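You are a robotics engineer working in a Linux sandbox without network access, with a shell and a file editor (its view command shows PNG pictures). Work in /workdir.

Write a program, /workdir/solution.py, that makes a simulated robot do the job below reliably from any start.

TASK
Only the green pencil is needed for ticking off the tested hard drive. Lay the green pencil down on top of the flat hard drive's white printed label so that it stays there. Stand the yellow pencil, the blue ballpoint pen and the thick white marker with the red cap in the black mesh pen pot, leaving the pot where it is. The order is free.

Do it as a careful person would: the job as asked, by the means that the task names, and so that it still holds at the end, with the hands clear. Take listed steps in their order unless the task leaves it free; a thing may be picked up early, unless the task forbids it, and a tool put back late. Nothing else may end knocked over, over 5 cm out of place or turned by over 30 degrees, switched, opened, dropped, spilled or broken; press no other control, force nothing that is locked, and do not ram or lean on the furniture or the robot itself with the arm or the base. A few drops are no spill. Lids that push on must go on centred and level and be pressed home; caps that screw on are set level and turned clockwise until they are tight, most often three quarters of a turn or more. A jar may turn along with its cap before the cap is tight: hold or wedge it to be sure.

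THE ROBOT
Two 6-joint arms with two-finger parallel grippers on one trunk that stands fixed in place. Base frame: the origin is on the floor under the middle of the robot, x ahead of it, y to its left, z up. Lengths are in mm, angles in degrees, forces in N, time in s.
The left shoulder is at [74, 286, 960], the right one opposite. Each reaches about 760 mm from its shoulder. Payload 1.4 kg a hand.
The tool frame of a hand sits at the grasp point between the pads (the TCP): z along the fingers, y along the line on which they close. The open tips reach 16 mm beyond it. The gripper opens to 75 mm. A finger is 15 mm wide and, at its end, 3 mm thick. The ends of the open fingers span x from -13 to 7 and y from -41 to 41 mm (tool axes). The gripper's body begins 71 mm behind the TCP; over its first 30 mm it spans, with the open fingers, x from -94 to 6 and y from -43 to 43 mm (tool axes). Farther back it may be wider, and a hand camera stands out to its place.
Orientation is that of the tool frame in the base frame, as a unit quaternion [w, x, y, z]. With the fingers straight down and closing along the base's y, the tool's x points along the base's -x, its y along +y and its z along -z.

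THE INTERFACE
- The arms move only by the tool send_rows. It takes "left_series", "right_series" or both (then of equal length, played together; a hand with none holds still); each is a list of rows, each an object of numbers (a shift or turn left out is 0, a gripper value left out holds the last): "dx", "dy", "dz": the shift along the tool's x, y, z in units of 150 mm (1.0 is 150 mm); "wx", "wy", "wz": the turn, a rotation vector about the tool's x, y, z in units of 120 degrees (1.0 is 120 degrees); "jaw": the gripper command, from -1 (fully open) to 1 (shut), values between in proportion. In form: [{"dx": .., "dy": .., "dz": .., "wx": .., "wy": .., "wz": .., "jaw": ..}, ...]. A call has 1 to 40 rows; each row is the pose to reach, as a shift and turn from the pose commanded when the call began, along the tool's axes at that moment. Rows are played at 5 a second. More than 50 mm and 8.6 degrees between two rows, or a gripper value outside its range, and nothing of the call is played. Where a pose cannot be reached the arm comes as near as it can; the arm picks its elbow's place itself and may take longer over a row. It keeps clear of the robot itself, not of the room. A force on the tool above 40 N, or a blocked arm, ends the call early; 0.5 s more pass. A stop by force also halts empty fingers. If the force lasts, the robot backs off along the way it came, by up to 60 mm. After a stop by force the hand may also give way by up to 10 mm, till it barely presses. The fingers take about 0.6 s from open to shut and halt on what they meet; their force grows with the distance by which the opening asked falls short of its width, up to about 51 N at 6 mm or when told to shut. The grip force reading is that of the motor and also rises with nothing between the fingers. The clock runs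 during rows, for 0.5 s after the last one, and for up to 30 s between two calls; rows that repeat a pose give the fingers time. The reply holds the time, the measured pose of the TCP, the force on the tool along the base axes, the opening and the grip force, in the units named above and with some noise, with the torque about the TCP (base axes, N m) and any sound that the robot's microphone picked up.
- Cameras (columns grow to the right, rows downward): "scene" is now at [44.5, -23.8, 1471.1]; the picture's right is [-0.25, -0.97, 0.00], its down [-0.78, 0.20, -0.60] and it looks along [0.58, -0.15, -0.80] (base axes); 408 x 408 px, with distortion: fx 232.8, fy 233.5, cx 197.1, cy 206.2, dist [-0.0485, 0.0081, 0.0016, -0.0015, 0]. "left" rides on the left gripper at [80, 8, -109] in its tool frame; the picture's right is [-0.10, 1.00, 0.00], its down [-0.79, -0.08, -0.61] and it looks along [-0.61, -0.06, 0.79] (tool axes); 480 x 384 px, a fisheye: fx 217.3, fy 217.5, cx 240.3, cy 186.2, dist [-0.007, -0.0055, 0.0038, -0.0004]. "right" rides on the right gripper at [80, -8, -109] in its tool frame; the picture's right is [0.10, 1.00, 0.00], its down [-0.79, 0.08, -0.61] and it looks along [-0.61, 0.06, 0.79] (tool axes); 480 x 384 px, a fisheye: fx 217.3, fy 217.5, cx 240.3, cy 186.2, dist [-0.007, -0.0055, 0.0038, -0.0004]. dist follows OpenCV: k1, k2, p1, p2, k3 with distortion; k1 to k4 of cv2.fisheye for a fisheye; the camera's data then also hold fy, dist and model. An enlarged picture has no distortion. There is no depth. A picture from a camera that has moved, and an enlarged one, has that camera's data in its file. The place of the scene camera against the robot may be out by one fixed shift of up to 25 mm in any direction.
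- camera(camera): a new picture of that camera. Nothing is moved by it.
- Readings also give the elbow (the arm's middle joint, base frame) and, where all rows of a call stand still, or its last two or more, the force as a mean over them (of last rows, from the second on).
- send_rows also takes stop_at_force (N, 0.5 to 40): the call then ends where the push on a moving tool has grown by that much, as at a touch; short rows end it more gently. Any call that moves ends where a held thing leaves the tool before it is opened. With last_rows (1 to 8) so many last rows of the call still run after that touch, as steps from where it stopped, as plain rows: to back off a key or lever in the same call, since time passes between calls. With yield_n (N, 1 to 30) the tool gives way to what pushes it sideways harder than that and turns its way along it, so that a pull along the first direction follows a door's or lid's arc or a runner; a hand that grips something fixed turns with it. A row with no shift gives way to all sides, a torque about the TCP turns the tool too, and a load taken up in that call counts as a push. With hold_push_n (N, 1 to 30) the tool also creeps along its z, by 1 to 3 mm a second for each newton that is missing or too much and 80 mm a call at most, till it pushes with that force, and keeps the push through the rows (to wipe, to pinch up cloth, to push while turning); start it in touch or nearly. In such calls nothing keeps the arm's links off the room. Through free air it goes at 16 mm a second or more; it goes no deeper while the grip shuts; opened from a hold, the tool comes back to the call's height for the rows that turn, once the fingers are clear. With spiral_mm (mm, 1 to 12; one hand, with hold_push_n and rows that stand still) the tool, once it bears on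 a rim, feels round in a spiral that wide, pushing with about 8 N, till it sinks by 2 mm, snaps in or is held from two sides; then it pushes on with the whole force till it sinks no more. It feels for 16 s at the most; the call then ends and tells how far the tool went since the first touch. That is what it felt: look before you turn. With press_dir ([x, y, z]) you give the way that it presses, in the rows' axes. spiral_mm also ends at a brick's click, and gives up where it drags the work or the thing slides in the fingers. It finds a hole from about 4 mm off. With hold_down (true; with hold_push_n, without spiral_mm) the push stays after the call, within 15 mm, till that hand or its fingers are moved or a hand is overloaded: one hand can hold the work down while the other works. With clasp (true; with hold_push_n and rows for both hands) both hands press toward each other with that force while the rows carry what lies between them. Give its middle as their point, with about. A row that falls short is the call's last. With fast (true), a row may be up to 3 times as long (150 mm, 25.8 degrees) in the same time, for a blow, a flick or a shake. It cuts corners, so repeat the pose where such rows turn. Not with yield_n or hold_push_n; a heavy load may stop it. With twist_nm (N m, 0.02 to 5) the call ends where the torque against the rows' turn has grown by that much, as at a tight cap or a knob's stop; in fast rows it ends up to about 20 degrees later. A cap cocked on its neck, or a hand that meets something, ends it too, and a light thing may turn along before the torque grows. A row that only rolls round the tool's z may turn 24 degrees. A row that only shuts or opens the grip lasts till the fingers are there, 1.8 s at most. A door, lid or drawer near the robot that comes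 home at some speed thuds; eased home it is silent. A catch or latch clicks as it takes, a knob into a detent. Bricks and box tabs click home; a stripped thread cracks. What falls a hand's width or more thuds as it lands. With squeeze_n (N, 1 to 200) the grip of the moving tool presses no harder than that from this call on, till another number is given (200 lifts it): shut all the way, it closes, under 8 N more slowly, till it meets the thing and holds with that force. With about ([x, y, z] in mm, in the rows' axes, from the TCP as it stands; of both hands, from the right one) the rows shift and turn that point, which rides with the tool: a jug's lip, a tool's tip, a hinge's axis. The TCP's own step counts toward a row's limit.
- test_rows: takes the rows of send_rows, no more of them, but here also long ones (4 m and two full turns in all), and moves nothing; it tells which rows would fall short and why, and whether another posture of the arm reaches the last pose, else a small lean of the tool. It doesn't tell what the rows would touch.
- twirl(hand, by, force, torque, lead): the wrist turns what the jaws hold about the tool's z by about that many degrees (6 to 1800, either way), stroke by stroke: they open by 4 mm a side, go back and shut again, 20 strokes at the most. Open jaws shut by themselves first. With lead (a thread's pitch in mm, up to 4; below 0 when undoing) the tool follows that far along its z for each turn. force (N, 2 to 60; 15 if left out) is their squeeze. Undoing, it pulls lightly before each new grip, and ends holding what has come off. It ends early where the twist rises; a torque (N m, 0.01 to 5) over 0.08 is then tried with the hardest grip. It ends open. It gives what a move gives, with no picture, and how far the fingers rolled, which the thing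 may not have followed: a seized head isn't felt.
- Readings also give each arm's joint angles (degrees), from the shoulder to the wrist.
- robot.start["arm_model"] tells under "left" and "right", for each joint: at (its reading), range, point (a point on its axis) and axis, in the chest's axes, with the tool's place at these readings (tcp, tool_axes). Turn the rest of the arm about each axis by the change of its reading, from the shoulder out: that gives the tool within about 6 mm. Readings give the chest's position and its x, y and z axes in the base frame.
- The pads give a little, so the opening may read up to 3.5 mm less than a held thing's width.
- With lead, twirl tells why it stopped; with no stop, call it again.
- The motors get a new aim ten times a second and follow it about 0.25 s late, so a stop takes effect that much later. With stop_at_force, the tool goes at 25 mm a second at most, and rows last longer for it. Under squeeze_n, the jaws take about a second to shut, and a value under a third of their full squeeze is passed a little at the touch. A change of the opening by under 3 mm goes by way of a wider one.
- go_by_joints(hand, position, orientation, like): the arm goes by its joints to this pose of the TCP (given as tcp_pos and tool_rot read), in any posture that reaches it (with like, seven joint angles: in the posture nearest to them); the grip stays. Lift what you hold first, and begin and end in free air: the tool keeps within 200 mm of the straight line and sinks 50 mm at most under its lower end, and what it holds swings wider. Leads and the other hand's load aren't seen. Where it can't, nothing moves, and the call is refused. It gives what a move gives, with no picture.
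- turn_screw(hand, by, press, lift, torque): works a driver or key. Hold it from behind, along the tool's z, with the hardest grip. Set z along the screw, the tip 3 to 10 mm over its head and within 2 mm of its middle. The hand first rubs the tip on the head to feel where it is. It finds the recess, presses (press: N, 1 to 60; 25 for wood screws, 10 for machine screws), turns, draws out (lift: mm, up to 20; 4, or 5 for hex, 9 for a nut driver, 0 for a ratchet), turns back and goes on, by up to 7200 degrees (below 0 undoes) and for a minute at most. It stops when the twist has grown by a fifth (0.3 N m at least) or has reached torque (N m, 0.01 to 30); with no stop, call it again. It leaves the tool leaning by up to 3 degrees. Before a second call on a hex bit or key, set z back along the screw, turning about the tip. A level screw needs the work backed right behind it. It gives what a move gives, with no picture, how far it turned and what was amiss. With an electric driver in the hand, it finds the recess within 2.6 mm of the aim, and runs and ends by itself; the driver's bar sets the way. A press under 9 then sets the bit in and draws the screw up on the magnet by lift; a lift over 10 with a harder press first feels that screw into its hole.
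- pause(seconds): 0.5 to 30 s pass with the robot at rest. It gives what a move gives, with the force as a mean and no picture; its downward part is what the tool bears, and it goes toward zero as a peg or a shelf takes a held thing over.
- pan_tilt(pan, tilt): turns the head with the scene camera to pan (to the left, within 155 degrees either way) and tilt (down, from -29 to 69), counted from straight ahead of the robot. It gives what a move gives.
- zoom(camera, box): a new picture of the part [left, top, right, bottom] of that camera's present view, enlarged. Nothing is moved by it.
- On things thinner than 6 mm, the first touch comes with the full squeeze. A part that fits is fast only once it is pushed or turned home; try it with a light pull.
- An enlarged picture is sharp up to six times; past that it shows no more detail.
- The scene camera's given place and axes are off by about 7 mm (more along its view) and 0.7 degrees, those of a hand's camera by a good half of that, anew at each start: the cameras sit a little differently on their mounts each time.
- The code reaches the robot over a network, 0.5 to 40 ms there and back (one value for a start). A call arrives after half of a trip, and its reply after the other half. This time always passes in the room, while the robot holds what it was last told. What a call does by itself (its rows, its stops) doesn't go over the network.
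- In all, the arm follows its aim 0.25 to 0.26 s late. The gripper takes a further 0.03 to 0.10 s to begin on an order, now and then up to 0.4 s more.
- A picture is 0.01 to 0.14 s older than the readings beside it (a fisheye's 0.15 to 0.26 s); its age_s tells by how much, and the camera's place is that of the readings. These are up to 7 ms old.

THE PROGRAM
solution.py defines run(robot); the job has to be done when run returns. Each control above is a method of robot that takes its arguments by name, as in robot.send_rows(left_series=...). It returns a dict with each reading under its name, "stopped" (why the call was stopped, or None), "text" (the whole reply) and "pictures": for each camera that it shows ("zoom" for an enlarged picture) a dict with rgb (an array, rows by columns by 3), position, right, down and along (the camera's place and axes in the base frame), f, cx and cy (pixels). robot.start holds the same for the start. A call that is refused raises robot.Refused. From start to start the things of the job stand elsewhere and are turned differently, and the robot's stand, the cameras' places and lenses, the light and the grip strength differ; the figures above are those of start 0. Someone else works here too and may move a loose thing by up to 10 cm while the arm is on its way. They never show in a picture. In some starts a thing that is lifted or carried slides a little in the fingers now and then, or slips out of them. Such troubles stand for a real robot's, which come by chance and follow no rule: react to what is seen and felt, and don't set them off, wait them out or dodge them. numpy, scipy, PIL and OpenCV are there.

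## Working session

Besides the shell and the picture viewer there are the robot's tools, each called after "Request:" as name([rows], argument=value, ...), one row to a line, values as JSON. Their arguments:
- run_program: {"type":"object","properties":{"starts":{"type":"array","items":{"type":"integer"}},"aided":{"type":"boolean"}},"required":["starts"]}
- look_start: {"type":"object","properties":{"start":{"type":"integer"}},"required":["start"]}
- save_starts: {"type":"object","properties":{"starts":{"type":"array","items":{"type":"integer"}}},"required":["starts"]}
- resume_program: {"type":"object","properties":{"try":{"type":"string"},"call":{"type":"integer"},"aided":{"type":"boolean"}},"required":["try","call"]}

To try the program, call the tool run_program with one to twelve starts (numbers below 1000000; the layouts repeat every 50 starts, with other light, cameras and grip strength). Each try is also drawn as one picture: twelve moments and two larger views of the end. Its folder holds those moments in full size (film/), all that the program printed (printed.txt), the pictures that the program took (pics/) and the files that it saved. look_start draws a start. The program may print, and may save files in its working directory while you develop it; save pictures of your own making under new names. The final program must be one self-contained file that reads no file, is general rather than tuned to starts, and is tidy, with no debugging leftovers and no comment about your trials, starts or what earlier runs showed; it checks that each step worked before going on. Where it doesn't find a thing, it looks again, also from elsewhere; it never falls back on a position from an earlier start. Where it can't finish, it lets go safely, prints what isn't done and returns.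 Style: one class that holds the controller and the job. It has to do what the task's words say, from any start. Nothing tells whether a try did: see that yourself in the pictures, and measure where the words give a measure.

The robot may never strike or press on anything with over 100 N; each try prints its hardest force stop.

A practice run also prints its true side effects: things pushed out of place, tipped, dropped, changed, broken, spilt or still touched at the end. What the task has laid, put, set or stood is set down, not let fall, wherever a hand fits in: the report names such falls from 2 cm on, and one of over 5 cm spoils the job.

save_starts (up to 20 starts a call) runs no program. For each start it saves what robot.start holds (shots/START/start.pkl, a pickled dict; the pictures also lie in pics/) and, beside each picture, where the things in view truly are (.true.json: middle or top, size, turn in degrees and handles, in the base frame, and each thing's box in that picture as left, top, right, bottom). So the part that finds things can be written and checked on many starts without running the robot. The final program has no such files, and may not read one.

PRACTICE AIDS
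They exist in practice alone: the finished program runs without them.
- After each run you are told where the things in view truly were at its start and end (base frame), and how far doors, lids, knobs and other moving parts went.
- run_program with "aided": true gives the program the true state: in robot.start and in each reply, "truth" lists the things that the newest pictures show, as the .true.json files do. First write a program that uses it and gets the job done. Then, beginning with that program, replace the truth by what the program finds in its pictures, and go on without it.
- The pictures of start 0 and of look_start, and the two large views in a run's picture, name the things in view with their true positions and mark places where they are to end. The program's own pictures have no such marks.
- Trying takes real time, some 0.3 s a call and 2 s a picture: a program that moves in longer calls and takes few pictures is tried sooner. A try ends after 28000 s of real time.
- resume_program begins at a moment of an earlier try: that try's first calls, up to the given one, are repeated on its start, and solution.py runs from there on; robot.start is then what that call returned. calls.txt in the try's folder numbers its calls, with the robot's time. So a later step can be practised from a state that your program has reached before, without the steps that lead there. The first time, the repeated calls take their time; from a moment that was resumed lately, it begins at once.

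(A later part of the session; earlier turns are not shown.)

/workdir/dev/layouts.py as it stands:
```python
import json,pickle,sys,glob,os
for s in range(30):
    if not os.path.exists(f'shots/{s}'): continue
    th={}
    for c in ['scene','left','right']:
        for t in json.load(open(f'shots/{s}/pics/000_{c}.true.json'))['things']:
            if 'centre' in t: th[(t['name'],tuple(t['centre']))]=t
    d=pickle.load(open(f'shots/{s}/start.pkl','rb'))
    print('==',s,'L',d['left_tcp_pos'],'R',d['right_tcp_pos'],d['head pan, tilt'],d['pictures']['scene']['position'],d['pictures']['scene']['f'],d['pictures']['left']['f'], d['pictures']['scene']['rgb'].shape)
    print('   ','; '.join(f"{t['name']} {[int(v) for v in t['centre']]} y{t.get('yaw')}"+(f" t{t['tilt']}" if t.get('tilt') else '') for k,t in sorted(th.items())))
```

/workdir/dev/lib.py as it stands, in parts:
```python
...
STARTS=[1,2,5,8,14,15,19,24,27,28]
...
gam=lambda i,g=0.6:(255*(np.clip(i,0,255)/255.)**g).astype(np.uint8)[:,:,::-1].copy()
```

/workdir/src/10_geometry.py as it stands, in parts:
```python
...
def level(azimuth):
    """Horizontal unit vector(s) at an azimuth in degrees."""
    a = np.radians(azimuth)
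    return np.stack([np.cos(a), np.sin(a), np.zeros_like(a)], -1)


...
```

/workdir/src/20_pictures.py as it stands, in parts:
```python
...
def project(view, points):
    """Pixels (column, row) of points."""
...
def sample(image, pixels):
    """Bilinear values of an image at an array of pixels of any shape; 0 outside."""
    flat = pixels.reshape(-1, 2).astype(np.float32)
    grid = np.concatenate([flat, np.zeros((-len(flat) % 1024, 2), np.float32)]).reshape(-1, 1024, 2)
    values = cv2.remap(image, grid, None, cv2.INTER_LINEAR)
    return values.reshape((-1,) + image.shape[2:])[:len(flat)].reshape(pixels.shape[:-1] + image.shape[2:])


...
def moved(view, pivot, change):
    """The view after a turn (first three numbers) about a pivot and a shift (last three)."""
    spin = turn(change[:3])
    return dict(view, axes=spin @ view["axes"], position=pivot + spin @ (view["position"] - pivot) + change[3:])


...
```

```bash
cd /workdir && cat src/20_pictures.py src/30_things.py
```

```text
# ---------------------------------------------------------------- pictures
# A view is a picture's dict with "axes" (columns: right, down, along) and "position" in the map's frame.


def as_view(picture):
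    axes = np.array([picture["right"], picture["down"], picture["along"]], float).T
    return dict(picture, axes=Rotation.from_matrix(axes).as_matrix(), position=np.array(picture["position"], float),
                cx=picture["cx"] - 0.5, cy=picture["cy"] - 0.5)


def project(view, points):
    """Pixels (column, row) of points."""
    local = (points - view["position"]) @ view["axes"]
    x, y, z = local[..., 0], local[..., 1], local[..., 2]
    k = view.get("dist")
    if view.get("model") == "fisheye":
        r = np.hypot(x, y) + 1e-9
        angle = np.arctan2(r, z)
        a2 = angle * angle
        scale = angle * (1 + a2 * (k[0] + a2 * (k[1] + a2 * (k[2] + a2 * k[3])))) / r
        u, v = x * scale, y * scale
    else:
        u, v = x / np.maximum(z, 1e-3), y / np.maximum(z, 1e-3)
        if k is not None:
            r2 = u * u + v * v
            scale = 1 + r2 * (k[0] + r2 * (k[1] + r2 * k[4]))
            u, v = (u * scale + 2 * k[2] * u * v + k[3] * (r2 + 2 * u * u),
                    v * scale + k[2] * (r2 + 2 * v * v) + 2 * k[3] * u * v)
    return np.stack([view["cx"] + view["f"] * u, view["cy"] + view.get("fy", view["f"]) * v], -1)


def in_picture(view, points, border=2):
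    size = np.array(view["rgb"].shape[1::-1])
    pixels = project(view, points)
    ahead = unit(points - view["position"]) @ view["axes"][:, 2] > np.cos(np.radians(FIELD_OF_VIEW))
    return ahead & (pixels >= border).all(-1) & (pixels <= size - 1 - border).all(-1)


def sample(image, pixels):
    """Bilinear values of an image at an array of pixels of any shape; 0 outside."""
    flat = pixels.reshape(-1, 2).astype(np.float32)
    grid = np.concatenate([flat, np.zeros((-len(flat) % 1024, 2), np.float32)]).reshape(-1, 1024, 2)
    values = cv2.remap(image, grid, None, cv2.INTER_LINEAR)
    return values.reshape((-1,) + image.shape[2:])[:len(flat)].reshape(pixels.shape[:-1] + image.shape[2:])


def on_plane(origin, rays, height):
    return origin + rays * ((height - origin[2]) / rays[..., 2:])


def blur(image, sigma):
    return cv2.GaussianBlur(image, (0, 0), sigma)


def map_points(height, step=1):
    """The map's grid at a height: rows run along x and columns along y."""
    x, y = np.meshgrid(np.arange(0, MAP_SIZE[0], step), np.arange(0, MAP_SIZE[1], step), indexing="ij")
    return np.stack([x + MAP_CORNER[0], y + MAP_CORNER[1], np.full(x.shape, float(height))], -1)


def top_view(tiles):
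    """Blends views from one place into one that looks straight down from there, at 1 mm a pixel on the bench."""
    points = map_points(BENCH_Z)
    total, weights = 0.0, 1e-6
    for tile in tiles:
        weight = cv2.distanceTransform(in_picture(tile, points).astype(np.uint8), cv2.DIST_L2, 3).clip(0, 200) ** 2
        total = total + weight[..., None] * sample(tile["rgb"].astype(np.float32), project(tile, points))
        weights = weights + weight[..., None]
    eye = tiles[0]["position"]
    return dict(rgb=(total / weights).astype(np.float32), position=eye, f=eye[2] - BENCH_Z,
                axes=np.array([[0.0, 1, 0], [1, 0, 0], [0, 0, -1]]),
                cx=eye[1] - MAP_CORNER[1], cy=eye[0] - MAP_CORNER[0])


def log_grey(view):
    return np.log(view["rgb"].astype(np.float32).mean(-1) + 8)


def grain(image, valid):
    """The fine pattern of a top view, at even contrast."""
    mask = valid.astype(np.float32)

    def smooth(values, sigma):
        return blur(values * mask, sigma) / (blur(mask, sigma) + 1e-4)

    band = smooth(image, 1.5) - smooth(image, 6)
    return band / np.sqrt(smooth(band * band, 6) + 1e-4) * mask


def match_grain(view, hidden, bench, reach, half):
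    """Pairs of (ray in the view's own axes, point on the bench) from patches that the view shares with the map."""
    points = map_points(BENCH_Z)
    pixels = project(view, points)
    distance = np.linalg.norm(points - view["position"], axis=-1)
    valid = in_picture(view, points) & (sample(hidden, pixels) == 0)
    valid &= distance < GRAZING * (view["position"][2] - BENCH_Z)
    pattern = grain(sample(log_grey(view), pixels), valid)
    whole = cv2.blur(valid.astype(np.float32), (2 * half, 2 * half)) > 0.85
    bench = np.pad(bench, reach)
    seen, found = [], []
    for i in range(half, MAP_SIZE[0] - half, half):
        for j in range(half, MAP_SIZE[1] - half, half):
            if not whole[i, j]:
                continue
            fit = cv2.matchTemplate(bench[i - half:i + half + 2 * reach + 1, j - half:j + half + 2 * reach + 1],
                                    pattern[i - half:i + half + 1, j - half:j + half + 1], cv2.TM_CCORR_NORMED)
            a, b = np.unravel_index(np.argmax(fit), fit.shape)
            if 0 < a < 2 * reach and 0 < b < 2 * reach and fit[a, b] > 0.35:
                shift = [a - reach + peak_offset(fit[a - 1:a + 2, b]), b - reach + peak_offset(fit[a, b - 1:b + 2]), 0]
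                seen.append(points[i, j])
                found.append(points[i, j] + shift)
    seen, found = np.reshape(seen, (-1, 3)), np.reshape(found, (-1, 3))
    if reach > 5 and len(seen) >= 6:
        _, agree = cv2.estimateAffine2D(seen[:, :2].astype(np.float32), found[:, :2].astype(np.float32),
                                        ransacReprojThreshold=6 if reach > 20 else 4)
        seen, found = seen[agree.ravel() > 0], found[agree.ravel() > 0]
    return (seen - view["position"]) @ view["axes"], found


def peak_offset(three):
    return 0.5 * (three[0] - three[2]) / (three[0] - 2 * three[1] + three[2] - 1e-9)


def moved(view, pivot, change):
    """The view after a turn (first three numbers) about a pivot and a shift (last three)."""
    spin = turn(change[:3])
    return dict(view, axes=spin @ view["axes"], position=pivot + spin @ (view["position"] - pivot) + change[3:])


def register(view, hidden, bench, pivot, doubt):
    """Turn about the pivot and shift that fit a hand's view to the map, with the pairs used; None if none does."""
    change = np.zeros(6)
    for reach, half in ((doubt, 22), (10, 16), (4, 16)):
        rays, points = match_grain(moved(view, pivot, change), hidden, bench, reach, half)
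        if len(rays) < 6:
            return None

        def misfit(x):
            trial = moved(view, pivot, x)
            gap = on_plane(trial["position"], rays @ trial["axes"].T, BENCH_Z) - points
            return np.concatenate([gap[:, :2].ravel(), x[:3] / doubt * 10, x[3:] / doubt * 2])

        result = least_squares(misfit, change, loss="cauchy", f_scale=3 if reach > 10 else 0.8)
        change = result.x
    good = np.linalg.norm(result.fun[:-6].reshape(-1, 2), axis=1) < 1.2
    return (change, rays, points) if good.sum() >= 20 and good.mean() > 0.25 else None


def finger_tip(view, guess):
    """Pixel of the dark fingertip near a guess, against a light background; None if it does not stand out."""
    left, top = np.maximum(np.round(guess).astype(int) - 55, 0)
    window = blur(view["rgb"].astype(np.float32).mean(-1), 0.7)[top:top + 120, left:left + 110]
    back, finger = np.median(window[:10]), np.percentile(window, 2)
    _, labels = cv2.connectedComponents((window < (back + finger) / 2).astype(np.uint8))
    rows, columns = np.nonzero(labels == np.bincount(labels[-1], minlength=2)[1:].argmax() + 1)
    if back < 1.4 * finger + 6 or len(rows) < 150 or rows.min() < 10:
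        return None
    end = rows < rows.min() + 5
    if np.ptp(columns[end]) > 20:
        return None
    return np.array([left + columns[end].mean(), top + rows[end].mean() - 2.8])


def own_hand_mask(view, tcp, axes, opening):
    """The pixels of a hand's view that its own fingers and body cover."""
    mask = np.zeros(view["rgb"].shape[:2], np.uint8)
    parts = [[[x, side * (opening / 2 + y), z + 2] for z, low, high, thick in FINGER[i:i + 2]
              for x in (low - 2, high + 2) for y in (-3, thick + 3)] for side in (-1, 1) for i in range(4)]
    parts.append([[x, y, z] for x in (-94, 10) for y in np.linspace(-75, 75, 7) for z in (-60, -100)])
    for part in parts:
        outline = project(view, tcp + np.array(part) @ axes.T).clip(-3000, 3000)
        cv2.fillConvexPoly(mask, cv2.convexHull(outline.astype(np.int32)), 1)
    return mask


def level_camera(position, looks):
    """The turn of the scene camera that makes its map agree best with registered hand views."""
    def misfit(x):
        gaps = [x[:2] / 0.7]
        for i, (view, rays, points) in enumerate(looks):
            trial = moved(view, view["position"], x[2 + 6 * i:8 + 6 * i])
            mapped = on_plane(position, (points - position) @ turn([x[0], x[1], 0]).T, BENCH_Z)
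            gaps.append((on_plane(trial["position"], rays @ trial["axes"].T, BENCH_Z) - mapped)[:, :2].ravel())
        return np.concatenate(gaps)

    x = least_squares(misfit, np.zeros(2 + 6 * len(looks)), loss="cauchy", f_scale=0.6).x
    return turn([x[0], x[1], 0])


# ---------------------------------------------------------------- finding things
# A pen's pose is (centre, direction); the direction points to its tip or cap.


def colours(view):
    """How much each pixel shows of each colour that the things have, from 0 to 1."""
    if "colours" not in view:
        rgb = blur(view["rgb"].astype(np.float32), 0.6)
        lit = rgb[rgb.max(-1) > 6]
        cast = np.median(lit / lit.mean(-1, keepdims=True), axis=0)
        dark = np.percentile(lit.mean(-1), 35)
        r, g, b = np.moveaxis(rgb / cast, -1, 0)
        low, high = np.minimum(np.minimum(r, g), b), np.maximum(np.maximum(r, g), b)

        def share(excess, start, full):
            return np.clip((excess / (high + 15) - start) / (full - start), 0, 1)

        yellow, green = share(np.minimum(r, g) - b, 0.2, 0.42), share(g - np.maximum(r, b), 0.05, 0.25)
        light = np.clip((high - 1.3 * dark) / (2 * dark + 15), 0, 1)
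        white = np.clip((low - 2 * dark) / (dark + 25), 0, 1) * (1 - share(high - low, 0.18, 0.32))
        maps = dict(red=share(r - np.maximum(g, b), 0.1, 0.32), blue=share(b - np.maximum(r, g), 0.1, 0.3),
                    yellow=np.maximum(yellow, 0.4 * white) - green, green=np.maximum(green, 0.6 * white) - yellow,
                    wood=share(np.minimum(r - b, 4 * (r - g)), 0.1, 0.28) * light, white=white, light=light,
                    vivid=share(high - low, 0.2, 0.4))
        view["colours"] = {name: image.astype(np.float32) for name, image in maps.items()}
    return view["colours"]


def part_scores(view, kind, centres, directions, spacing=2.0, stretch=1.0):
    """For each pose of a pen and each of its parts, how well the part stands out there (1 at best)."""
    pen = PENS[kind]
    across = unit(np.cross(directions, centres - view["position"]))[..., None, :]
    scores = []
    for start, end, radius, colour, _ in pen["parts"]:
        count = max(2, round((end - start) / spacing))
        along = start + (np.arange(count) + 0.5) * (end - start) / count
        beyond = np.arange(spacing / 2, 6, spacing)
        stations = np.concatenate([along, start - beyond, end + beyond]) - pen["length"] / 2
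        axis = centres[..., None, :] + (stations * np.asarray(stretch)[..., None])[..., None] * directions[..., None, :]
        image = colours(view)[colour]
        inner = sum(sample(image, project(view, axis + k * radius * across)) for k in (-0.6, 0, 0.6)) / 3
        outer = sum(sample(image, project(view, axis[..., :count, :] + k * (radius + 2.5) * across)) for k in (-1, 1))
        spill = inner[..., count:].clip(0).sum(-1) * spacing / (end - start)
        scores.append((inner[..., :count] - outer.clip(0) / 2).mean(-1) - 0.6 * spill)
    return np.stack(scores, -1)


def pen_score(view, kind, centres, directions, **options):
    return part_scores(view, kind, centres, directions, **options) @ [part[4] for part in PENS[kind]["parts"]]


def climb(score, start, steps, rounds=7):
    """Pattern search for the greatest score(rows of parameters), with shrinking steps."""
    best, steps = np.array(start, float), np.array(steps, float)
    pattern = np.stack(combinations(*[(0, -1, 1)] * len(best)), -1)
    for _ in range(rounds):
        for _ in range(6):
            values = score(best + pattern * steps)
            best = best + pattern[values.argmax()] * steps
            if values.argmax() == 0:
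                break
        steps = steps * 0.6
    return best, values.max()


def find_lying_pen(view, kind, floor=BENCH_Z, near=None, within=0.0):
    """The pen lying on a level surface: dict of centre, direction, stretch (seen by true length), score; or None."""
    pen = PENS[kind]
    height = floor + pen["radius"]
    start, end, _, colour, _ = pen["parts"][0]
    seeds = map_points(height, 2).reshape(-1, 3)
    if near is not None:
        seeds = seeds[np.linalg.norm((seeds - near)[:, :2], axis=1) < within + pen["length"] / 2]
    across = [sample(colours(view)[colour], project(view, seeds + shift * (pen["radius"] + 3) * level(angle)))
              for angle in (0, 45, 90, 135) for shift in (-1, 1)]
    ridge = sample(colours(view)[colour], project(view, seeds)) - np.min(np.add(across[::2], across[1::2]), 0) / 2
    ridge *= in_picture(view, seeds)
    seeds = seeds[np.argsort(-ridge)[:min(2500, (ridge > 0.25).sum())]]
    if len(seeds) == 0:
        return None
    angles = np.arange(0, 360, 4.0)
    offset = level(angles) * (pen["length"] - start - end) / 2
    centres = seeds[:, None] + offset
    scores = pen_score(view, kind, centres, np.broadcast_to(level(angles), centres.shape), spacing=9.0)
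    found = None
    for _ in range(4):
        i, j = np.unravel_index(scores.argmax(), scores.shape)
        origin, heading = centres[i, j], angles[j]
        scores[np.linalg.norm(centres - origin, axis=-1) < 25] = -1

        def place(x):
            return origin + x[..., :1] * level(heading) + x[..., 1:2] * level(heading + 90), level(heading + x[..., 2])

        x, _ = climb(lambda x: pen_score(view, kind, *place(x), stretch=1 + x[..., 3].clip(-0.06, 0.06)),
                     np.zeros(4), [2, 1, 1.2, 0.02])
        centre, direction = place(x)
        parts = part_scores(view, kind, centre, direction, stretch=1 + x[3].clip(-0.06, 0.06))
        score = parts @ [part[4] for part in pen["parts"]] * np.clip(parts[1:].max() / 0.2, 0, 1)
        if score > 0.35 and (found is None or score > found["score"]):
            found = dict(centre=centre, direction=direction, stretch=1 + x[3], score=score, parts=parts)
    return found
```

```bash
cd /workdir && cat dev/lib.py dev/base.py dev/exp2.py dev/t_pens.py dev/t_tips.py
```

```text
import glob,pickle,sys,time,os
for f in sorted(glob.glob('/workdir/src/*.py')): exec(compile(open(f).read(),f,'exec'))
np.set_printoptions(precision=1,suppress=True,linewidth=200)
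STARTS=[1,2,5,8,14,15,19,24,27,28]
def rd(r,h):
    w,x,y,z=r[h+'_tool_rot']; return np.array(r[h+'_tcp_pos']),Rotation.from_quat([x,y,z,w]).as_matrix()
def truths(k):
    T={}
    for r in k.values():
        for t in r.get('truth',[]):
            if 'centre' in t: T[(t['name'],tuple(t['centre']))]=t
    T=list(T.values()); o={}
    pc=sorted([t for t in T if t['name']=='pencil'],key=lambda t:t['centre'][1]); o['green'],o['yellow']=pc[0],pc[-1]
    for t in T:
        if t['name']=='pen' and t['centre'][2]<800:o['blue']=t
        if t['name']=='pen' and t['tilt']==83:o['red']=t
        if t['name']=='pen' and t['tilt']==91:o['black']=t
        if t['name']=='marker pen':o['marker']=t
        if t['name']=='pen pot':o['pot']=t
        if t['name']=='hard drive':o['drive']=t
    return o
gam=lambda i,g=0.6:(255*(np.clip(i,0,255)/255.)**g).astype(np.uint8)[:,:,::-1].copy()
import numpy as np, pickle, cv2
from scipy.spatial.transform import Rotation as Rot
UP=np.array([0.,0,1])
BASE={'left':np.array([60.,300,960]),'right':np.array([60.,-300,960])}
LIM=np.array([[-140,140],[-88,118],[14,175],[-88,88],[-88,88],[-118,118.]])
def fk(h,q):
    a=np.radians(q); r=np.array([np.cos(a[0]),np.sin(a[0]),0]); t=np.cross(UP,r)
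    d=lambda pitch: np.cos(pitch)*r-np.sin(pitch)*UP
    f=a[1]+a[2]-np.pi/2; P=f+a[3]
    el=BASE[h]+20*r+264*d(a[1]-np.pi/2); j4=el+252.24*d(f-np.radians(13.76)); W=j4+74*d(P)
    z=np.cos(a[4])*d(P)+np.sin(a[4])*t; x0=d(P+np.pi/2); y0=np.cross(z,x0)
    x=np.cos(a[5])*x0+np.sin(a[5])*y0
    return W+166.3*z+44*x,np.stack([x,np.cross(z,x),z],1)
def ik(h,p,R):
    x,z=R[:,0],R[:,2]; W=np.asarray(p,float)-166.3*z-44*x-BASE[h]
    az=np.arctan2(W[1],W[0]); r=np.array([np.cos(az),np.sin(az),0]); t=np.cross(UP,r)
    P=np.arctan2(-z[2],z@r); P+=2*np.pi*(P<-np.pi/2)
    u,v=W@r-20-74*np.cos(P),W[2]+74*np.sin(P); D=np.hypot(u,v)
    if D>515: return None
    q2=np.arctan2(u,v)-np.arccos((264**2+D*D-252.24**2)/(2*264*D))
    q3=np.pi-np.arccos((264**2+252.24**2-D*D)/(2*264*252.24))+np.radians(13.76)
    x0=-np.sin(P)*r-np.cos(P)*UP; y0=np.cross(z,x0)
    q=np.degrees([az,q2,q3,P-q2-q3+np.pi/2,np.arcsin(z@t),np.arctan2(x@y0,x@x0)])
    return q if np.all((q>=LIM[:,0])&(q<=LIM[:,1])) else None
def pose(az,tilt,roll=0,side=0):
    R=np.diag([-1.,1,-1])
    return Rot.from_euler('z',az,degrees=True).as_matrix()@Rot.from_euler('y',-tilt,degrees=True).as_matrix()@R@Rot.from_euler('x',side,degrees=True).as_matrix()@Rot.from_euler('z',roll,degrees=True).as_matrix()
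def cam_R(p): return np.array([p['right'],p['down'],p['along']],float).T
def project(p,P,R=None,C=None):
    R=cam_R(p) if R is None else R; C=np.asarray(p['position']) if C is None else C
    q=(np.asarray(P,float)-C)@R
    x,y,z=q[...,0],q[...,1],q[...,2]
    m=p.get('model'); d=p.get('dist')
    if m=='fisheye':
        r=np.hypot(x,y)+1e-9; th=np.arctan2(r,z); t2=th*th
        s=th*(1+t2*(d[0]+t2*(d[1]+t2*(d[2]+t2*d[3]))))/r
        u,v=x*s,y*s
    else:
        z=np.maximum(z,1e-3); u,v=x/z,y/z
        if d is not None:
            r2=u*u+v*v; k=1+r2*(d[0]+r2*(d[1]+r2*d[4]))
            u,v=u*k+2*d[2]*u*v+d[3]*(r2+2*u*u), v*k+d[2]*(r2+2*v*v)+2*d[3]*u*v
    return np.stack([p['cx']+p['f']*u,p['cy']+p.get('fy',p['f'])*v],-1)
class Bot:
    def __init__(s,robot): s.robot=robot; s.now=robot.start; s.keep={'start':robot.start}; s.sc=robot.start['pictures']['scene']
    def tool(s,h):
        w,x,y,z=s.now[h+'_tool_rot']; return np.array(s.now[h+'_tcp_pos']),Rot.from_quat([x,y,z,w]).as_matrix()
    def play(s,h,poses,jaw=None,hold=0,**kw):
        p0,R0=s.tool(h); rows=[]
        for p,R in list(poses)+[poses[-1]]*hold:
            v=np.r_[R0.T@(p-p0)/150,Rot.from_matrix(R0.T@R).as_rotvec(degrees=True)/120]
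            row=dict(zip(['dx','dy','dz','wx','wy','wz'],map(float,v)))
            if jaw is not None: row['jaw']=jaw
            rows.append(row)
        s.now=s.robot.send_rows(**{h+'_series':rows},**kw)
        if s.now['stopped']: print('STOP',s.now['stopped'])
        return s.now
    def go(s,h,p,R,**kw):
        q0=ik(h,*s.tool(h)); q1=ik(h,p,R)
        if q1 is None: print('unreachable',h,p); return None
        for n in range(2,41):
            u=np.linspace(0,1,n+1); u=0.5*u+0.5*u*u*(3-2*u)
            P=[fk(h,q0+(q1-q0)*k) for k in u]
            if all(np.linalg.norm(a[0]-b[0])<45 and Rot.from_matrix(a[1].T@b[1]).magnitude()<np.radians(8) for a,b in zip(P,P[1:])): break
        return s.play(h,P[1:],**kw)
    def zoom(s,P,k):
        c=project(s.sc,P); h=204/k
        return s.robot.zoom(camera='scene',box=[float(v) for v in (c[0]-h,c[1]-h,c[0]+h,c[1]+h)])
    def head(s,pan,tilt):
        s.now=s.robot.pan_tilt(pan=pan,tilt=tilt); r=s.robot.camera(camera='scene'); s.sc=r['pictures']['scene']; return r
def quat(R):
    x,y,z,w=Rot.from_matrix(R).as_quat(); return [float(w),float(x),float(y),float(z)]
def run(robot):
    b=Bot(robot); keep=b.keep
    for h,s in(('left',1),('right',-1)):
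        b.now=robot.go_by_joints(hand=h,position=[470,s*450,1170],orientation=quat(pose(s*15,100)))
    keep['scene']=b.head(0,52); keep['park']=b.now
    for h in('left','right'):
        keep['tips'+h]=robot.zoom(camera=h,box=[155,85,325,255])
    uv=project(b.sc,np.array([[x,y,760.] for x in(290,800) for y in(-560,580)]))
    size=408*b.sc['f']/1050; lo,hi=np.maximum(uv.min(0),0),np.minimum(uv.max(0),407)
    n=np.ceil((hi-lo)/(size*0.94)).astype(int); i=0
    for u in np.linspace(lo[0],hi[0]-size,n[0]):
        for v in np.linspace(lo[1],hi[1]-size,n[1]):
            keep[f'tile{i}']=robot.zoom(camera='scene',box=[float(u),float(v),float(u+size),float(v+size)]); i+=1
    T=[t for k in keep.values() for t in k.get('truth',[])]
    pot=np.array([t for t in T if t['name']=='pen pot'][0]['centre'])
    keep['pot']=b.zoom(pot+[0,0,15],6)
    for h,az in(('left',-60),('right',65)):
        d=np.array([np.cos(np.radians(az)),np.sin(np.radians(az)),0])
        p=pot-170*d; p[2]=1000
        for tilt in(30,40,50,60):
            if ik(h,p,pose(az,tilt)) is not None: break
        if b.go(h,p,pose(az,tilt),hold=2) is None: continue
        keep['pose'+h]=b.now; keep['view'+h]=r=robot.camera(camera=h)
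        c=project(r['pictures'][h],pot+[0,0,30]); c=np.clip(c,[75,75],[404,308])
        keep['zview'+h]=robot.zoom(camera=h,box=[float(v) for v in(c[0]-75,c[1]-75,c[0]+75,c[1]+75)])
        b.go(h,np.array([470,np.sign(-az)*450,1170]),pose(np.sign(-az)*15,100))
    pickle.dump(keep,open('keep.pkl','wb'))
exec(open('dev/lib.py').read())
out={}
for s in STARTS:
    k=pickle.load(open(f'runs/007_start{s}/keep.pkl','rb')); T=truths(k)
    tv=top_view([as_view(k[n]['pictures']['zoom']) for n in k if n.startswith('tile')])
    t0=time.time(); o=[];F={}
    for kind,n in(('marker','marker'),('ballpoint','blue'),('yellow','yellow'),('green','green')):
        f=F[n]=find_lying_pen(tv,kind)
        o.append('None' if f is None else f"{(f['centre']-T[n]['centre'])[:2]} {(bearing(f['direction'])-T[n]['yaw']+180)%360-180:.1f} s{f['stretch']:.3f} {f['score']:.2f} {(f['parts']*10).round().astype(int)}")
    # true camera from the pens' ends
    def res(x):
        v=moved(tv,tv['position'],x); r=[]
        for n,f in F.items():
            for e in(-60,0,60):
                px=project(tv,f['centre']+e*f['stretch']*f['direction']); 
                r.append((project(v,np.array(T[n]['centre'])+e*level(T[n]['yaw']))-px)*(1 if e==0 else 0.5))
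        return np.r_[np.ravel(r),x[:3]/2]
    r=least_squares(res,np.zeros(6))
    print(s,' | '.join(o),round(time.time()-t0,1)); print('     true',r.x.round(2).tolist(),np.abs(r.fun).max().round(2))
    tv.pop('colours'); out[s]=dict(T=T,tv=tv,x=r.x,F=F)
pickle.dump(out,open('dev/survey.pkl','wb'))
exec(open('dev/lib.py').read())
A=[]
for s in STARTS:
    k=pickle.load(open(f'runs/007_start{s}/keep.pkl','rb'))
    for h in('left','right'):
        v=as_view(k['tips'+h]['pictures']['zoom']); p,R=rd(k['park'],h); w=k['park'][h+'_gripper_width']
        tips=p+np.array([[3,sg*(w/2+1.5),16] for sg in(-1,1)])@R.T
        px=np.array([finger_tip(v,g) for g in project(v,tips)])
        r=least_squares(lambda d:(project(dict(v,position=v['position']+R@d),tips)-px).ravel(),np.zeros(3))
        print(s,h,w,(v['position']-p)@R,r.x,r.fun); A.append(r.x)
A=np.array(A);print(A[::2].mean(0),A[1::2].mean(0),A.std(0),A.mean(0))
```

```bash
cd /workdir && cat > dev/show_tv.py <<'EOF'
exec(open('dev/lib.py').read())
S=pickle.load(open('dev/survey.pkl','rb'))
ims=[gam(S[s]['tv']['rgb'][::-1,::-1]) for s in map(int,sys.argv[1:])]
cv2.imwrite('view/tv.png',np.vstack(ims))
EOF
python3 dev/show_tv.py 1 19; python3 dev/layouts.py | head -40; ls runs; ls runs/007_start1
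```

```text
== 0 L [268.5, 54.7, 956.7] R [330.2, -213.1, 955.1] [-14.7, 53.4] [  44.5  -23.8 1471.1] 232.8 217.3 (408, 408, 3)
    hard drive [597, -298, 764] y80.0; marker pen [580, 158, 769] y16.0; pen [505, -141, 765] y154.0; pen [558, 64, 835] y-66.0 t83; pen [582, 12, 835] y110.0 t91; pen pot [571, 38, 809] y174.0; pencil [415, -151, 764] y88.0; pencil [433, 26, 764] y-63.0; rechargeable cell [716, -136, 767] y-82.0; rechargeable cell [728, -169, 767] y-113.0
== 1 L [324.6, 84.4, 956.1] R [231.7, -495.8, 1014.9] [-6.4, 47.4] [  55.1  -11.2 1481.3] 188.8 217.3 (408, 408, 3)
    antistatic tray [715, 160, 767] y-90.0; hard drive [583, -244, 764] y167.0; laptop fan wheel [499, -704, 785] yNone; marker pen [481, 155, 769] y-180.0; memory module [696, 162, 765] y-90.0; pen [511, -83, 765] y79.0; pen [604, 4, 835] y-66.0 t83; pen [628, -48, 835] y110.0 t91; pen pot [617, -22, 809] y174.0; pencil [429, -21, 764] y78.0; pencil [440, -310, 764] y86.0
== 2 L [313.9, 114.9, 989.6] R [267.6, -454.7, 1003.8] [5.1, 50.5] [  51.3    8.6 1475.8] 179.5 217.3 (408, 408, 3)
    hard drive [667, -122, 764] y87.0; laptop fan wheel [549, -655, 785] yNone; marker pen [497, 256, 769] y-35.0; pen [585, -22, 765] y104.0; pen [630, 199, 835] y62.0 t91; pen [653, 251, 835] y-114.0 t83; pen pot [642, 224, 809] y126.0; pencil [498, 81, 764] y92.0; pencil [593, -284, 764] y35.0
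== 3 L [342.5, 198.3, 955.4] R [316.5, -107.8, 981.6] [5.7, 55.0] [  44.6    9.  1468.4] 206.7 217.3 (408, 408, 3)
    antistatic tray [715, 210, 767] y-90.0; green circuit board [716, 348, 765] y-71.0; hard drive [561, -191, 764] y-143.0; marker pen [499, 340, 769] y-51.0; memory module [696, 212, 765] y-90.0; memory module [734, 206, 765] y-90.0; pen [533, -36, 765] y93.0; pen [614, 40, 835] y73.0 t83; pen [630, 95, 835] y-111.0 t91; pen pot [621, 68, 809] y-47.0; pencil [431, 151, 764] y-94.0; pencil [451, -193, 764] y83.0
== 4 L [305.7, 127.9, 956.5] R [248.8, -481.6, 990.1] [0.5, 48.4] [5.4500e+01 8.0000e-01 1.4796e+03] 228.7 217.3 (408, 408, 3)
    hard drive [568, -295, 764] y-40.0; laptop fan wheel [499, -704, 785] yNone; marker pen [478, 284, 769] y126.0; memory module [696, 162, 765] y-90.0; pen [535, -125, 765] y-75.0; pen [569, 13, 835] y34.0 t91; pen [614, 48, 835] y-142.0 t83; pen pot [592, 30, 809] y98.0; pencil [447, 131, 764] y128.0; pencil [478, -309, 764] y-92.0
== 5 L [350.1, 184.2, 955.8] R [267.5, -459.9, 983.7] [9.4, 48.5] [  52.9   16.4 1479.3] 217.3 217.3 (408, 408, 3)
    hard drive [680, -53, 764] y-82.0; laptop fan wheel [549, -655, 785] yNone; marker pen [599, 236, 769] y57.0; memory module [746, 212, 765] y-90.0; pen [565, -23, 765] y-90.0; pen [642, 52, 835] y51.0 t83; pen [677, 96, 835] y-133.0 t91; pen pot [659, 75, 809] y-69.0; pencil [494, 68, 764] y-59.0; pencil [604, -232, 764] y13.0
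== 6 L [319.6, 100.8, 981.2] R [245.3, -482.9, 1021.0] [0.0, 61.7] [3.4300e+01 1.0000e-01 1.4583e+03] 213.5 217.3 (408, 408, 3)
    hard drive [603, -256, 764] y1.0; laptop fan wheel [499, -704, 785] yNone; marker pen [490, 211, 769] y-118.0; memory module [696, 162, 765] y-90.0; pen [554, -78, 765] y150.0; pen [554, 63, 835] y11.0 t83; pen [610, 75, 835] y-173.0 t91; pen pot [582, 70, 809] y-109.0; pencil [445, 48, 764] y-46.0; pencil [488, -312, 764] y-103.0
== 7 L [350.6, 180.5, 955.5] R [261.7, -460.3, 993.7] [6.1, 54.6] [  45.2    9.6 1469.1] 207.8 217.3 (408, 408, 3)
    antistatic tray [665, 210, 767] y-90.0; green circuit board [666, 348, 765] y-71.0; hard drive [518, -289, 764] y147.0; laptop fan wheel [449, -654, 785] yNone; marker pen [492, 330, 769] y77.0; memory module [443, -790, 782] y-96.0; memory module [646, 212, 765] y-90.0; memory module [684, 206, 765] y-90.0; pen [481, -34, 765] y85.0; pen [539, 165, 835] y-89.0 t83; pen [540, 108, 835] y87.0 t91; pen pot [540, 136, 809] y151.0; pencil [394, -183, 764] y98.0; pencil [436, 57, 764] y0.0; solder reel [588, -568, 793] y-90.0
== 8 L [311.9, 114.9, 995.2] R [254.4, -96.0, 1007.4] [-6.8, 59.1] [  38.2  -10.1 1462.2] 184.2 217.3 (408, 408, 3)
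    hard drive [595, -220, 764] y-142.0; marker pen [573, 267, 769] y-114.0; pen [444, -1, 765] y58.0; pen [548, 122, 835] y-73.0 t91; pen [568, 68, 835] y111.0 t83; pen pot [557, 95, 809] y-9.0; pencil [480, 189, 764] y-81.0; pencil [482, -276, 764] y-66.0
== 9 L [311.8, 120.0, 955.4] R [304.1, -136.4, 955.6] [2.6, 63.3] [  31.6    3.5 1456.2] 182.9 217.3 (408, 408, 3)
    antistatic tray [665, 210, 767] y-90.0; dust brush [624, -392, 765] y90.0; hard drive [583, -171, 764] y-79.0; marker pen [428, 242, 769] y28.0; memory module [646, 212, 765] y-90.0; memory module [684, 206, 765] y-90.0; pen [471, -143, 765] y99.0; pen [567, -19, 835] y17.0 t91; pen [620, 1, 835] y-159.0 t83; pen pot [594, -10, 809] y81.0; pencil [389, 84, 764] y70.0; pencil [398, -101, 764] y115.0; rechargeable cell [666, -86, 767] y-82.0; rechargeable cell [678, -119, 767] y-113.0
== 10 L [351.2, 181.2, 955.7] R [262.9, -459.6, 1008.2] [1.4, 62.0] [  33.9    2.  1458.1] 207.5 217.3 (408, 408, 3)
    antistatic tray [715, 210, 767] y-90.0; green circuit board [716, 348, 765] y-71.0; hard drive [616, -177, 764] y-59.0; laptop fan wheel [499, -654, 785] yNone; marker pen [479, 313, 769] y165.0; memory module [696, 212, 765] y-90.0; memory module [734, 206, 765] y-90.0; pen [430, -32, 765] y80.0; pen [588, -42, 835] y50.0 t91; pen [621, 4, 835] y-126.0 t83; pen pot [605, -20, 809] y114.0; pencil [480, -126, 764] y79.0; pencil [582, 78, 764] y-13.0
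== 11 L [377.0, 263.7, 955.7] R [280.6, -437.1, 1016.6] [9.4, 61.9] [  32.9   13.1 1458.1] 229.0 217.3 (408, 408, 3)
    antistatic tray [715, 260, 767] y-90.0; cleaning swab [685, 512, 763] y-87.0 t1; green circuit board [716, 398, 765] y-71.0; hard drive [615, -126, 764] y-84.0; laptop fan wheel [499, -604, 785] yNone; marker pen [438, 332, 769] y-92.0; memory module [696, 262, 765] y-90.0; memory module [734, 256, 765] y-90.0; pen [579, 133, 765] y165.0; pen [588, 232, 835] y70.0 t83; pen [608, 285, 835] y-114.0 t91; pen pot [597, 259, 809] y-50.0; pencil [438, 29, 764] y-83.0; pencil [537, -236, 764] y-25.0; solder reel [638, -518, 793] y-90.0
== 12 L [308.8, 124.1, 955.9] R [246.7, -481.7, 1001.1] [-7.3, 59.4] [  37.6  -10.7 1461.8] 189.8 217.3 (408, 408, 3)
    antistatic tray [665, 210, 767] y-90.0; hard drive [596, -171, 764] y94.0; laptop fan wheel [449, -654, 785] yNone; marker pen [456, 233, 769] y-74.0; memory module [443, -790, 782] y-96.0; memory module [453, -791, 786] y-96.0; memory module [646, 212, 765] y-90.0; memory module [684, 206, 765] y-90.0; pen [433, -120, 765] y-167.0; pen [557, 0, 835] y-72.0 t83; pen [575, -54, 835] y104.0 t91; pen pot [567, -27, 809] y168.0; pencil [449, 84, 764] y-24.0; pencil [464, -281, 764] y-136.0; solder reel [588, -568, 793] y-90.0
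== 13 L [351.0, 180.1, 956.2] R [288.9, -428.1, 954.0] [9.8, 61.0] [  34.4   13.9 1459.4] 187.6 217.3 (408, 408, 3)
    antistatic tray [715, 260, 767] y-90.0; drive caddy [617, -644, 785] y-96.0; hard drive [593, -46, 764] y113.0; laptop fan wheel [499, -604, 785] yNone; marker pen [495, 381, 769] y-167.0; memory module [494, -740, 782] y-96.0; memory module [504, -741, 786] y-96.0; memory module [696, 262, 765] y-90.0; pen [505, 39, 765] y-82.0; pen [583, 126, 835] y3.0 t91; pen [639, 134, 835] y-173.0 t83; pen pot [611, 129, 809] y67.0; pencil [451, 230, 764] y-115.0; pencil [468, -203, 764] y-144.0; solder reel [638, -518, 793] y-90.0
== 14 L [291.0, 163.2, 1002.5] R [277.6, -443.7, 979.2] [-3.3, 59.3] [  38.3   -4.8 1461.8] 200.6 217.3 (408, 408, 3)
    hard drive [590, -60, 764] y-39.0; laptop fan wheel [499, -654, 785] yNone; marker pen [536, 375, 769] y-176.0; pen [589, 37, 765] y178.0; pen [590, 142, 835] y-58.0 t83; pen [620, 93, 835] y118.0 t91; pen pot [606, 118, 809] y-178.0; pencil [478, 144, 764] y86.0; pencil [540, -275, 764] y-129.0; solder reel [638, -568, 793] y-90.0
== 15 L [313.1, 121.5, 955.6] R [267.5, -459.0, 955.1] [-8.5, 54.1] [  45.5  -13.6 1469.9] 177.1 217.3 (408, 408, 3)
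    antistatic tray [715, 160, 767] y-90.0; hard drive [555, -272, 764] y-27.0; laptop fan wheel [499, -704, 785] yNone; marker pen [493, 290, 769] y-167.0; memory module [696, 162, 765] y-90.0; pen [564, -42, 765] y14.0; pen [568, 194, 835] y-29.0 t83; pen [618, 166, 835] y147.0 t91; pen pot [594, 181, 809] y-149.0; pencil [431, -169, 764] y-118.0 t9; pencil [450, 77, 764] y68.0; solder reel [638, -618, 793] y-90.0
== 16 L [333.1, 213.7, 987.5] R [323.1, -83.3, 955.4] [0.1, 57.7] [4.1000e+01 2.0000e-01 1.4643e+03] 189.9 217.3 (408, 408, 3)
    antistatic tray [665, 210, 767] y-90.0; cleaning swab [635, 462, 763] y-87.0 t1; green circuit board [666, 348, 765] y-71.0; hard drive [544, -200, 764] y-178.0; marker pen [472, 323, 769] y-108.0; memory module [646, 212, 765] y-90.0; memory module [684, 206, 765] y-90.0; pen [500, 179, 835] y25.0 t91; pen [547, -79, 765] y-101.0; pen [549, 207, 835] y-151.0 t83; pen pot [525, 192, 809] y89.0; pencil [396, -130, 764] y130.0; pencil [410, 94, 764] y58.0; rechargeable cell [666, -86, 767] y-82.0; rechargeable cell [678, -119, 767] y-113.0
== 17 L [340.9, 196.5, 955.7] R [268.1, -452.7, 1002.8] [3.1, 62.4] [  33.2    4.2 1457.5] 208.2 217.3 (408, 408, 3)
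    antistatic tray [715, 210, 767] y-90.0; hard drive [612, -74, 764] y158.0; laptop fan wheel [499, -654, 785] yNone; marker pen [497, 284, 769] y-74.0; memory module [696, 212, 765] y-90.0; memory module [734, 206, 765] y-90.0; pen [502, -27, 765] y85.0; pen [523, 89, 835] y23.0 t83; pen [575, 112, 835] y-161.0 t91; pen pot [549, 102, 809] y-97.0; pencil [469, 113, 764] y91.0; pencil [498, -254, 764] y-152.0; solder reel [638, -568, 793] y-90.0
== 18 L [317.9, 98.1, 955.8] R [318.3, -531.7, 956.7] [-3.6, 57.5] [  41.1   -5.5 1464.6] 199.3 217.3 (408, 408, 3)
    drive caddy [616, -694, 785] y-96.0; hard drive [571, -227, 764] y88.0; laptop [533, -784, 780] y-96.0; laptop fan wheel [499, -654, 785] yNone; laptop lid [534, -784, 764] yNone; marker pen [506, 320, 769] y12.0; memory module [493, -790, 782] y-96.0; memory module [503, -791, 786] y-96.0; pen [551, -58, 765] y-22.0; pen [627, 78, 835] y-64.0 t83; pen [653, 27, 835] y112.0 t91; pen pot [641, 53, 809] y176.0; pencil [423, -9, 764] y84.0; pencil [466, -205, 764] y-69.0; solder reel [638, -568, 793] y-90.0
== 19 L [328.6, 218.7, 954.9] R [263.8, -68.5, 1000.9] [9.4, 61.0] [  34.5   13.3 1459.4] 194.6 217.3 (408, 408, 3)
    antistatic tray [665, 260, 767] y-90.0; green circuit board [666, 398, 765] y-71.0; hard drive [440, -75, 764] y11.0; marker pen [463, 372, 769] y104.0; memory module [646, 262, 765] y-90.0; memory module [684, 256, 765] y-90.0; pen [528, 153, 835] y52.0 t91; pen [547, 20, 765] y91.0; pen [559, 200, 835] y-124.0 t83; pen pot [544, 176, 809] y116.0; pencil [365, 159, 764] y-98.0; pencil [405, -237, 764] y131.0
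002_start1
004_start0
005_start11
005_start4
006_start11
006_start4
007_start1
007_start14
007_start15
007_start19
007_start2
007_start24
007_start27
007_start28
007_start5
007_start8
calls.txt
film
film.png
keep.pkl
pics
printed.txt
solution.py
```

View /workdir/view/tv.png

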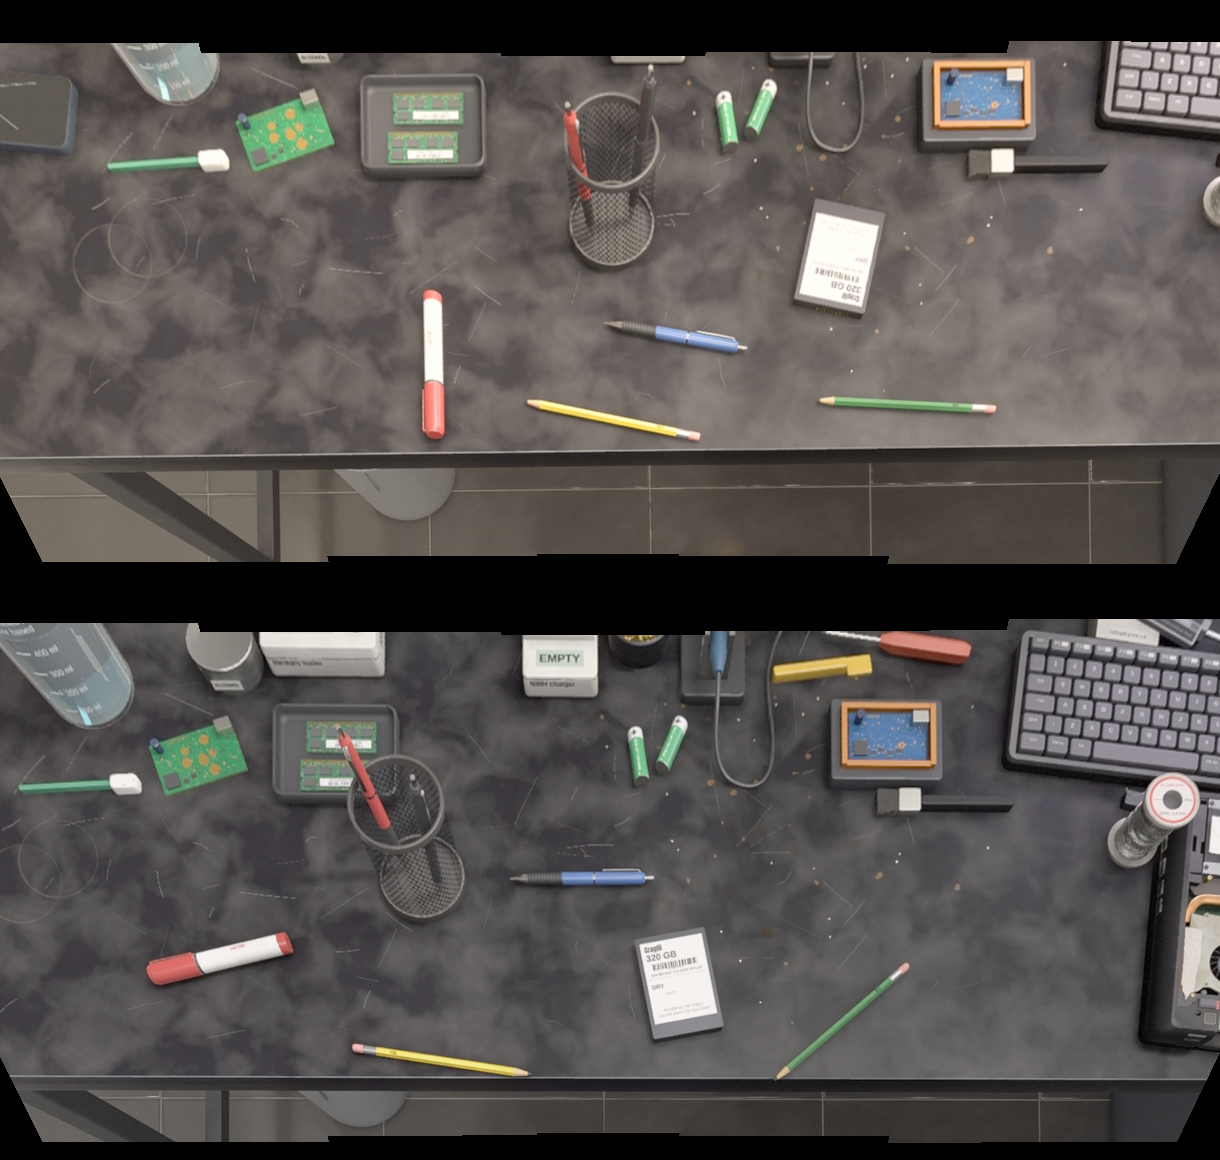

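```bash
cd /workdir && cat > dev/t_strips.py <<'EOF'
exec(open('dev/lib.py').read())
S=pickle.load(open('dev/survey.pkl','rb'))
rows=[]
for s in STARTS:
    d=S[s]; tv=d['tv']; v=moved(tv,tv['position'],d['x']); r=[]
    for n in('marker','blue','yellow','green'):
        t=d['T'][n]; a,b=np.meshgrid(np.arange(-95,95,0.6),np.arange(-15,15,0.6))
        P=np.array(t['centre'])+a[...,None]*level(t['yaw'])+b[...,None]*level(t['yaw']+90)
        r.append(sample(tv['rgb'],project(v,P)))
    rows.append(np.hstack(r))
    def col(n,a): 
        t=d['T'][n]; L=dict(marker=135,blue=142).get(n,172)
        return sample(tv['rgb'],project(v,np.array(t['centre'])+(np.linspace(a[0],a[1],8)[:,None]-L/2)*level(t['yaw']))).mean(0).round().astype(int).tolist()
    print(s,'bench',np.median(tv['rgb'][150:350,300:900].reshape(-1,3),0).round().astype(int).tolist(),'cap',col('marker',(95,128)),'white',col('marker',(15,80)),'blue',col('blue',(15,85)),'yel',col('yellow',(30,150)),'grn',col('green',(30,150)),'er',col('yellow',(2,8)))
cv2.imwrite('view/strips.png',np.vstack(rows)[:,:,::-1].clip(0,255).astype(np.uint8))
EOF
python3 dev/t_strips.py
```

```text
1 bench [68, 60, 56] cap [254, 132, 118] white [255, 255, 243] blue [148, 171, 223] yel [249, 221, 88] grn [60, 111, 54] er [253, 191, 170]
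2 bench [44, 41, 38] cap [221, 95, 84] white [240, 238, 240] blue [132, 155, 203] yel [232, 204, 68] grn [54, 100, 50] er [240, 169, 151]
5 bench [60, 56, 53] cap [245, 83, 72] white [255, 254, 254] blue [162, 187, 221] yel [251, 245, 144] grn [65, 125, 60] er [254, 206, 188]
8 bench [53, 50, 49] cap [225, 73, 66] white [254, 254, 253] blue [87, 121, 192] yel [244, 233, 101] grn [157, 195, 152] er [249, 171, 158]
14 bench [45, 43, 41] cap [225, 89, 80] white [243, 241, 235] blue [70, 103, 165] yel [237, 214, 76] grn [70, 115, 69] er [232, 156, 141]
15 bench [48, 44, 42] cap [230, 75, 65] white [244, 237, 234] blue [92, 128, 195] yel [244, 225, 95] grn [41, 84, 38] er [241, 168, 150]
19 bench [41, 39, 39] cap [174, 60, 57] white [232, 228, 224] blue [94, 120, 179] yel [209, 188, 69] grn [73, 121, 74] er [194, 126, 120]
24 bench [49, 48, 48] cap [243, 83, 76] white [251, 241, 240] blue [96, 137, 220] yel [255, 253, 100] grn [53, 99, 54] er [254, 193, 183]
27 bench [59, 55, 52] cap [255, 163, 153] white [255, 255, 255] blue [93, 130, 206] yel [223, 192, 55] grn [202, 219, 193] er [236, 151, 136]
28 bench [62, 60, 63] cap [255, 243, 242] white [254, 254, 254] blue [96, 140, 230] yel [250, 241, 102] grn [64, 121, 70] er [250, 195, 189]
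```

View /workdir/view/strips.png

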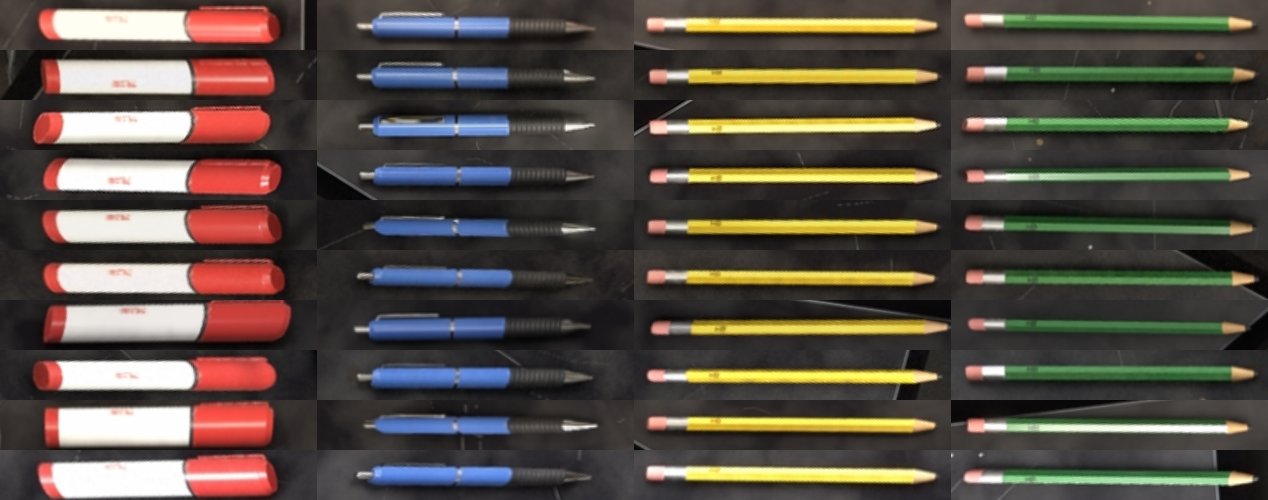

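```bash
cd /workdir && cat > dev/show_pot.py <<'EOF'
exec(open('dev/lib.py').read())
rows=[]
for s in map(int,sys.argv[1:]):
    k=pickle.load(open(f'runs/007_start{s}/keep.pkl','rb')); r=[]
    for n in('pot','zviewleft','zviewright'):
        r.append(cv2.resize(gam(k[n]['pictures']['zoom']['rgb']),(330,330)) if n in k else np.zeros((330,330,3),np.uint8))
    rows.append(np.vstack(r))
cv2.imwrite('view/pot.png',np.hstack(rows))
EOF
python3 dev/show_pot.py 2 5 8 15 27
```

```text
(no output)
```

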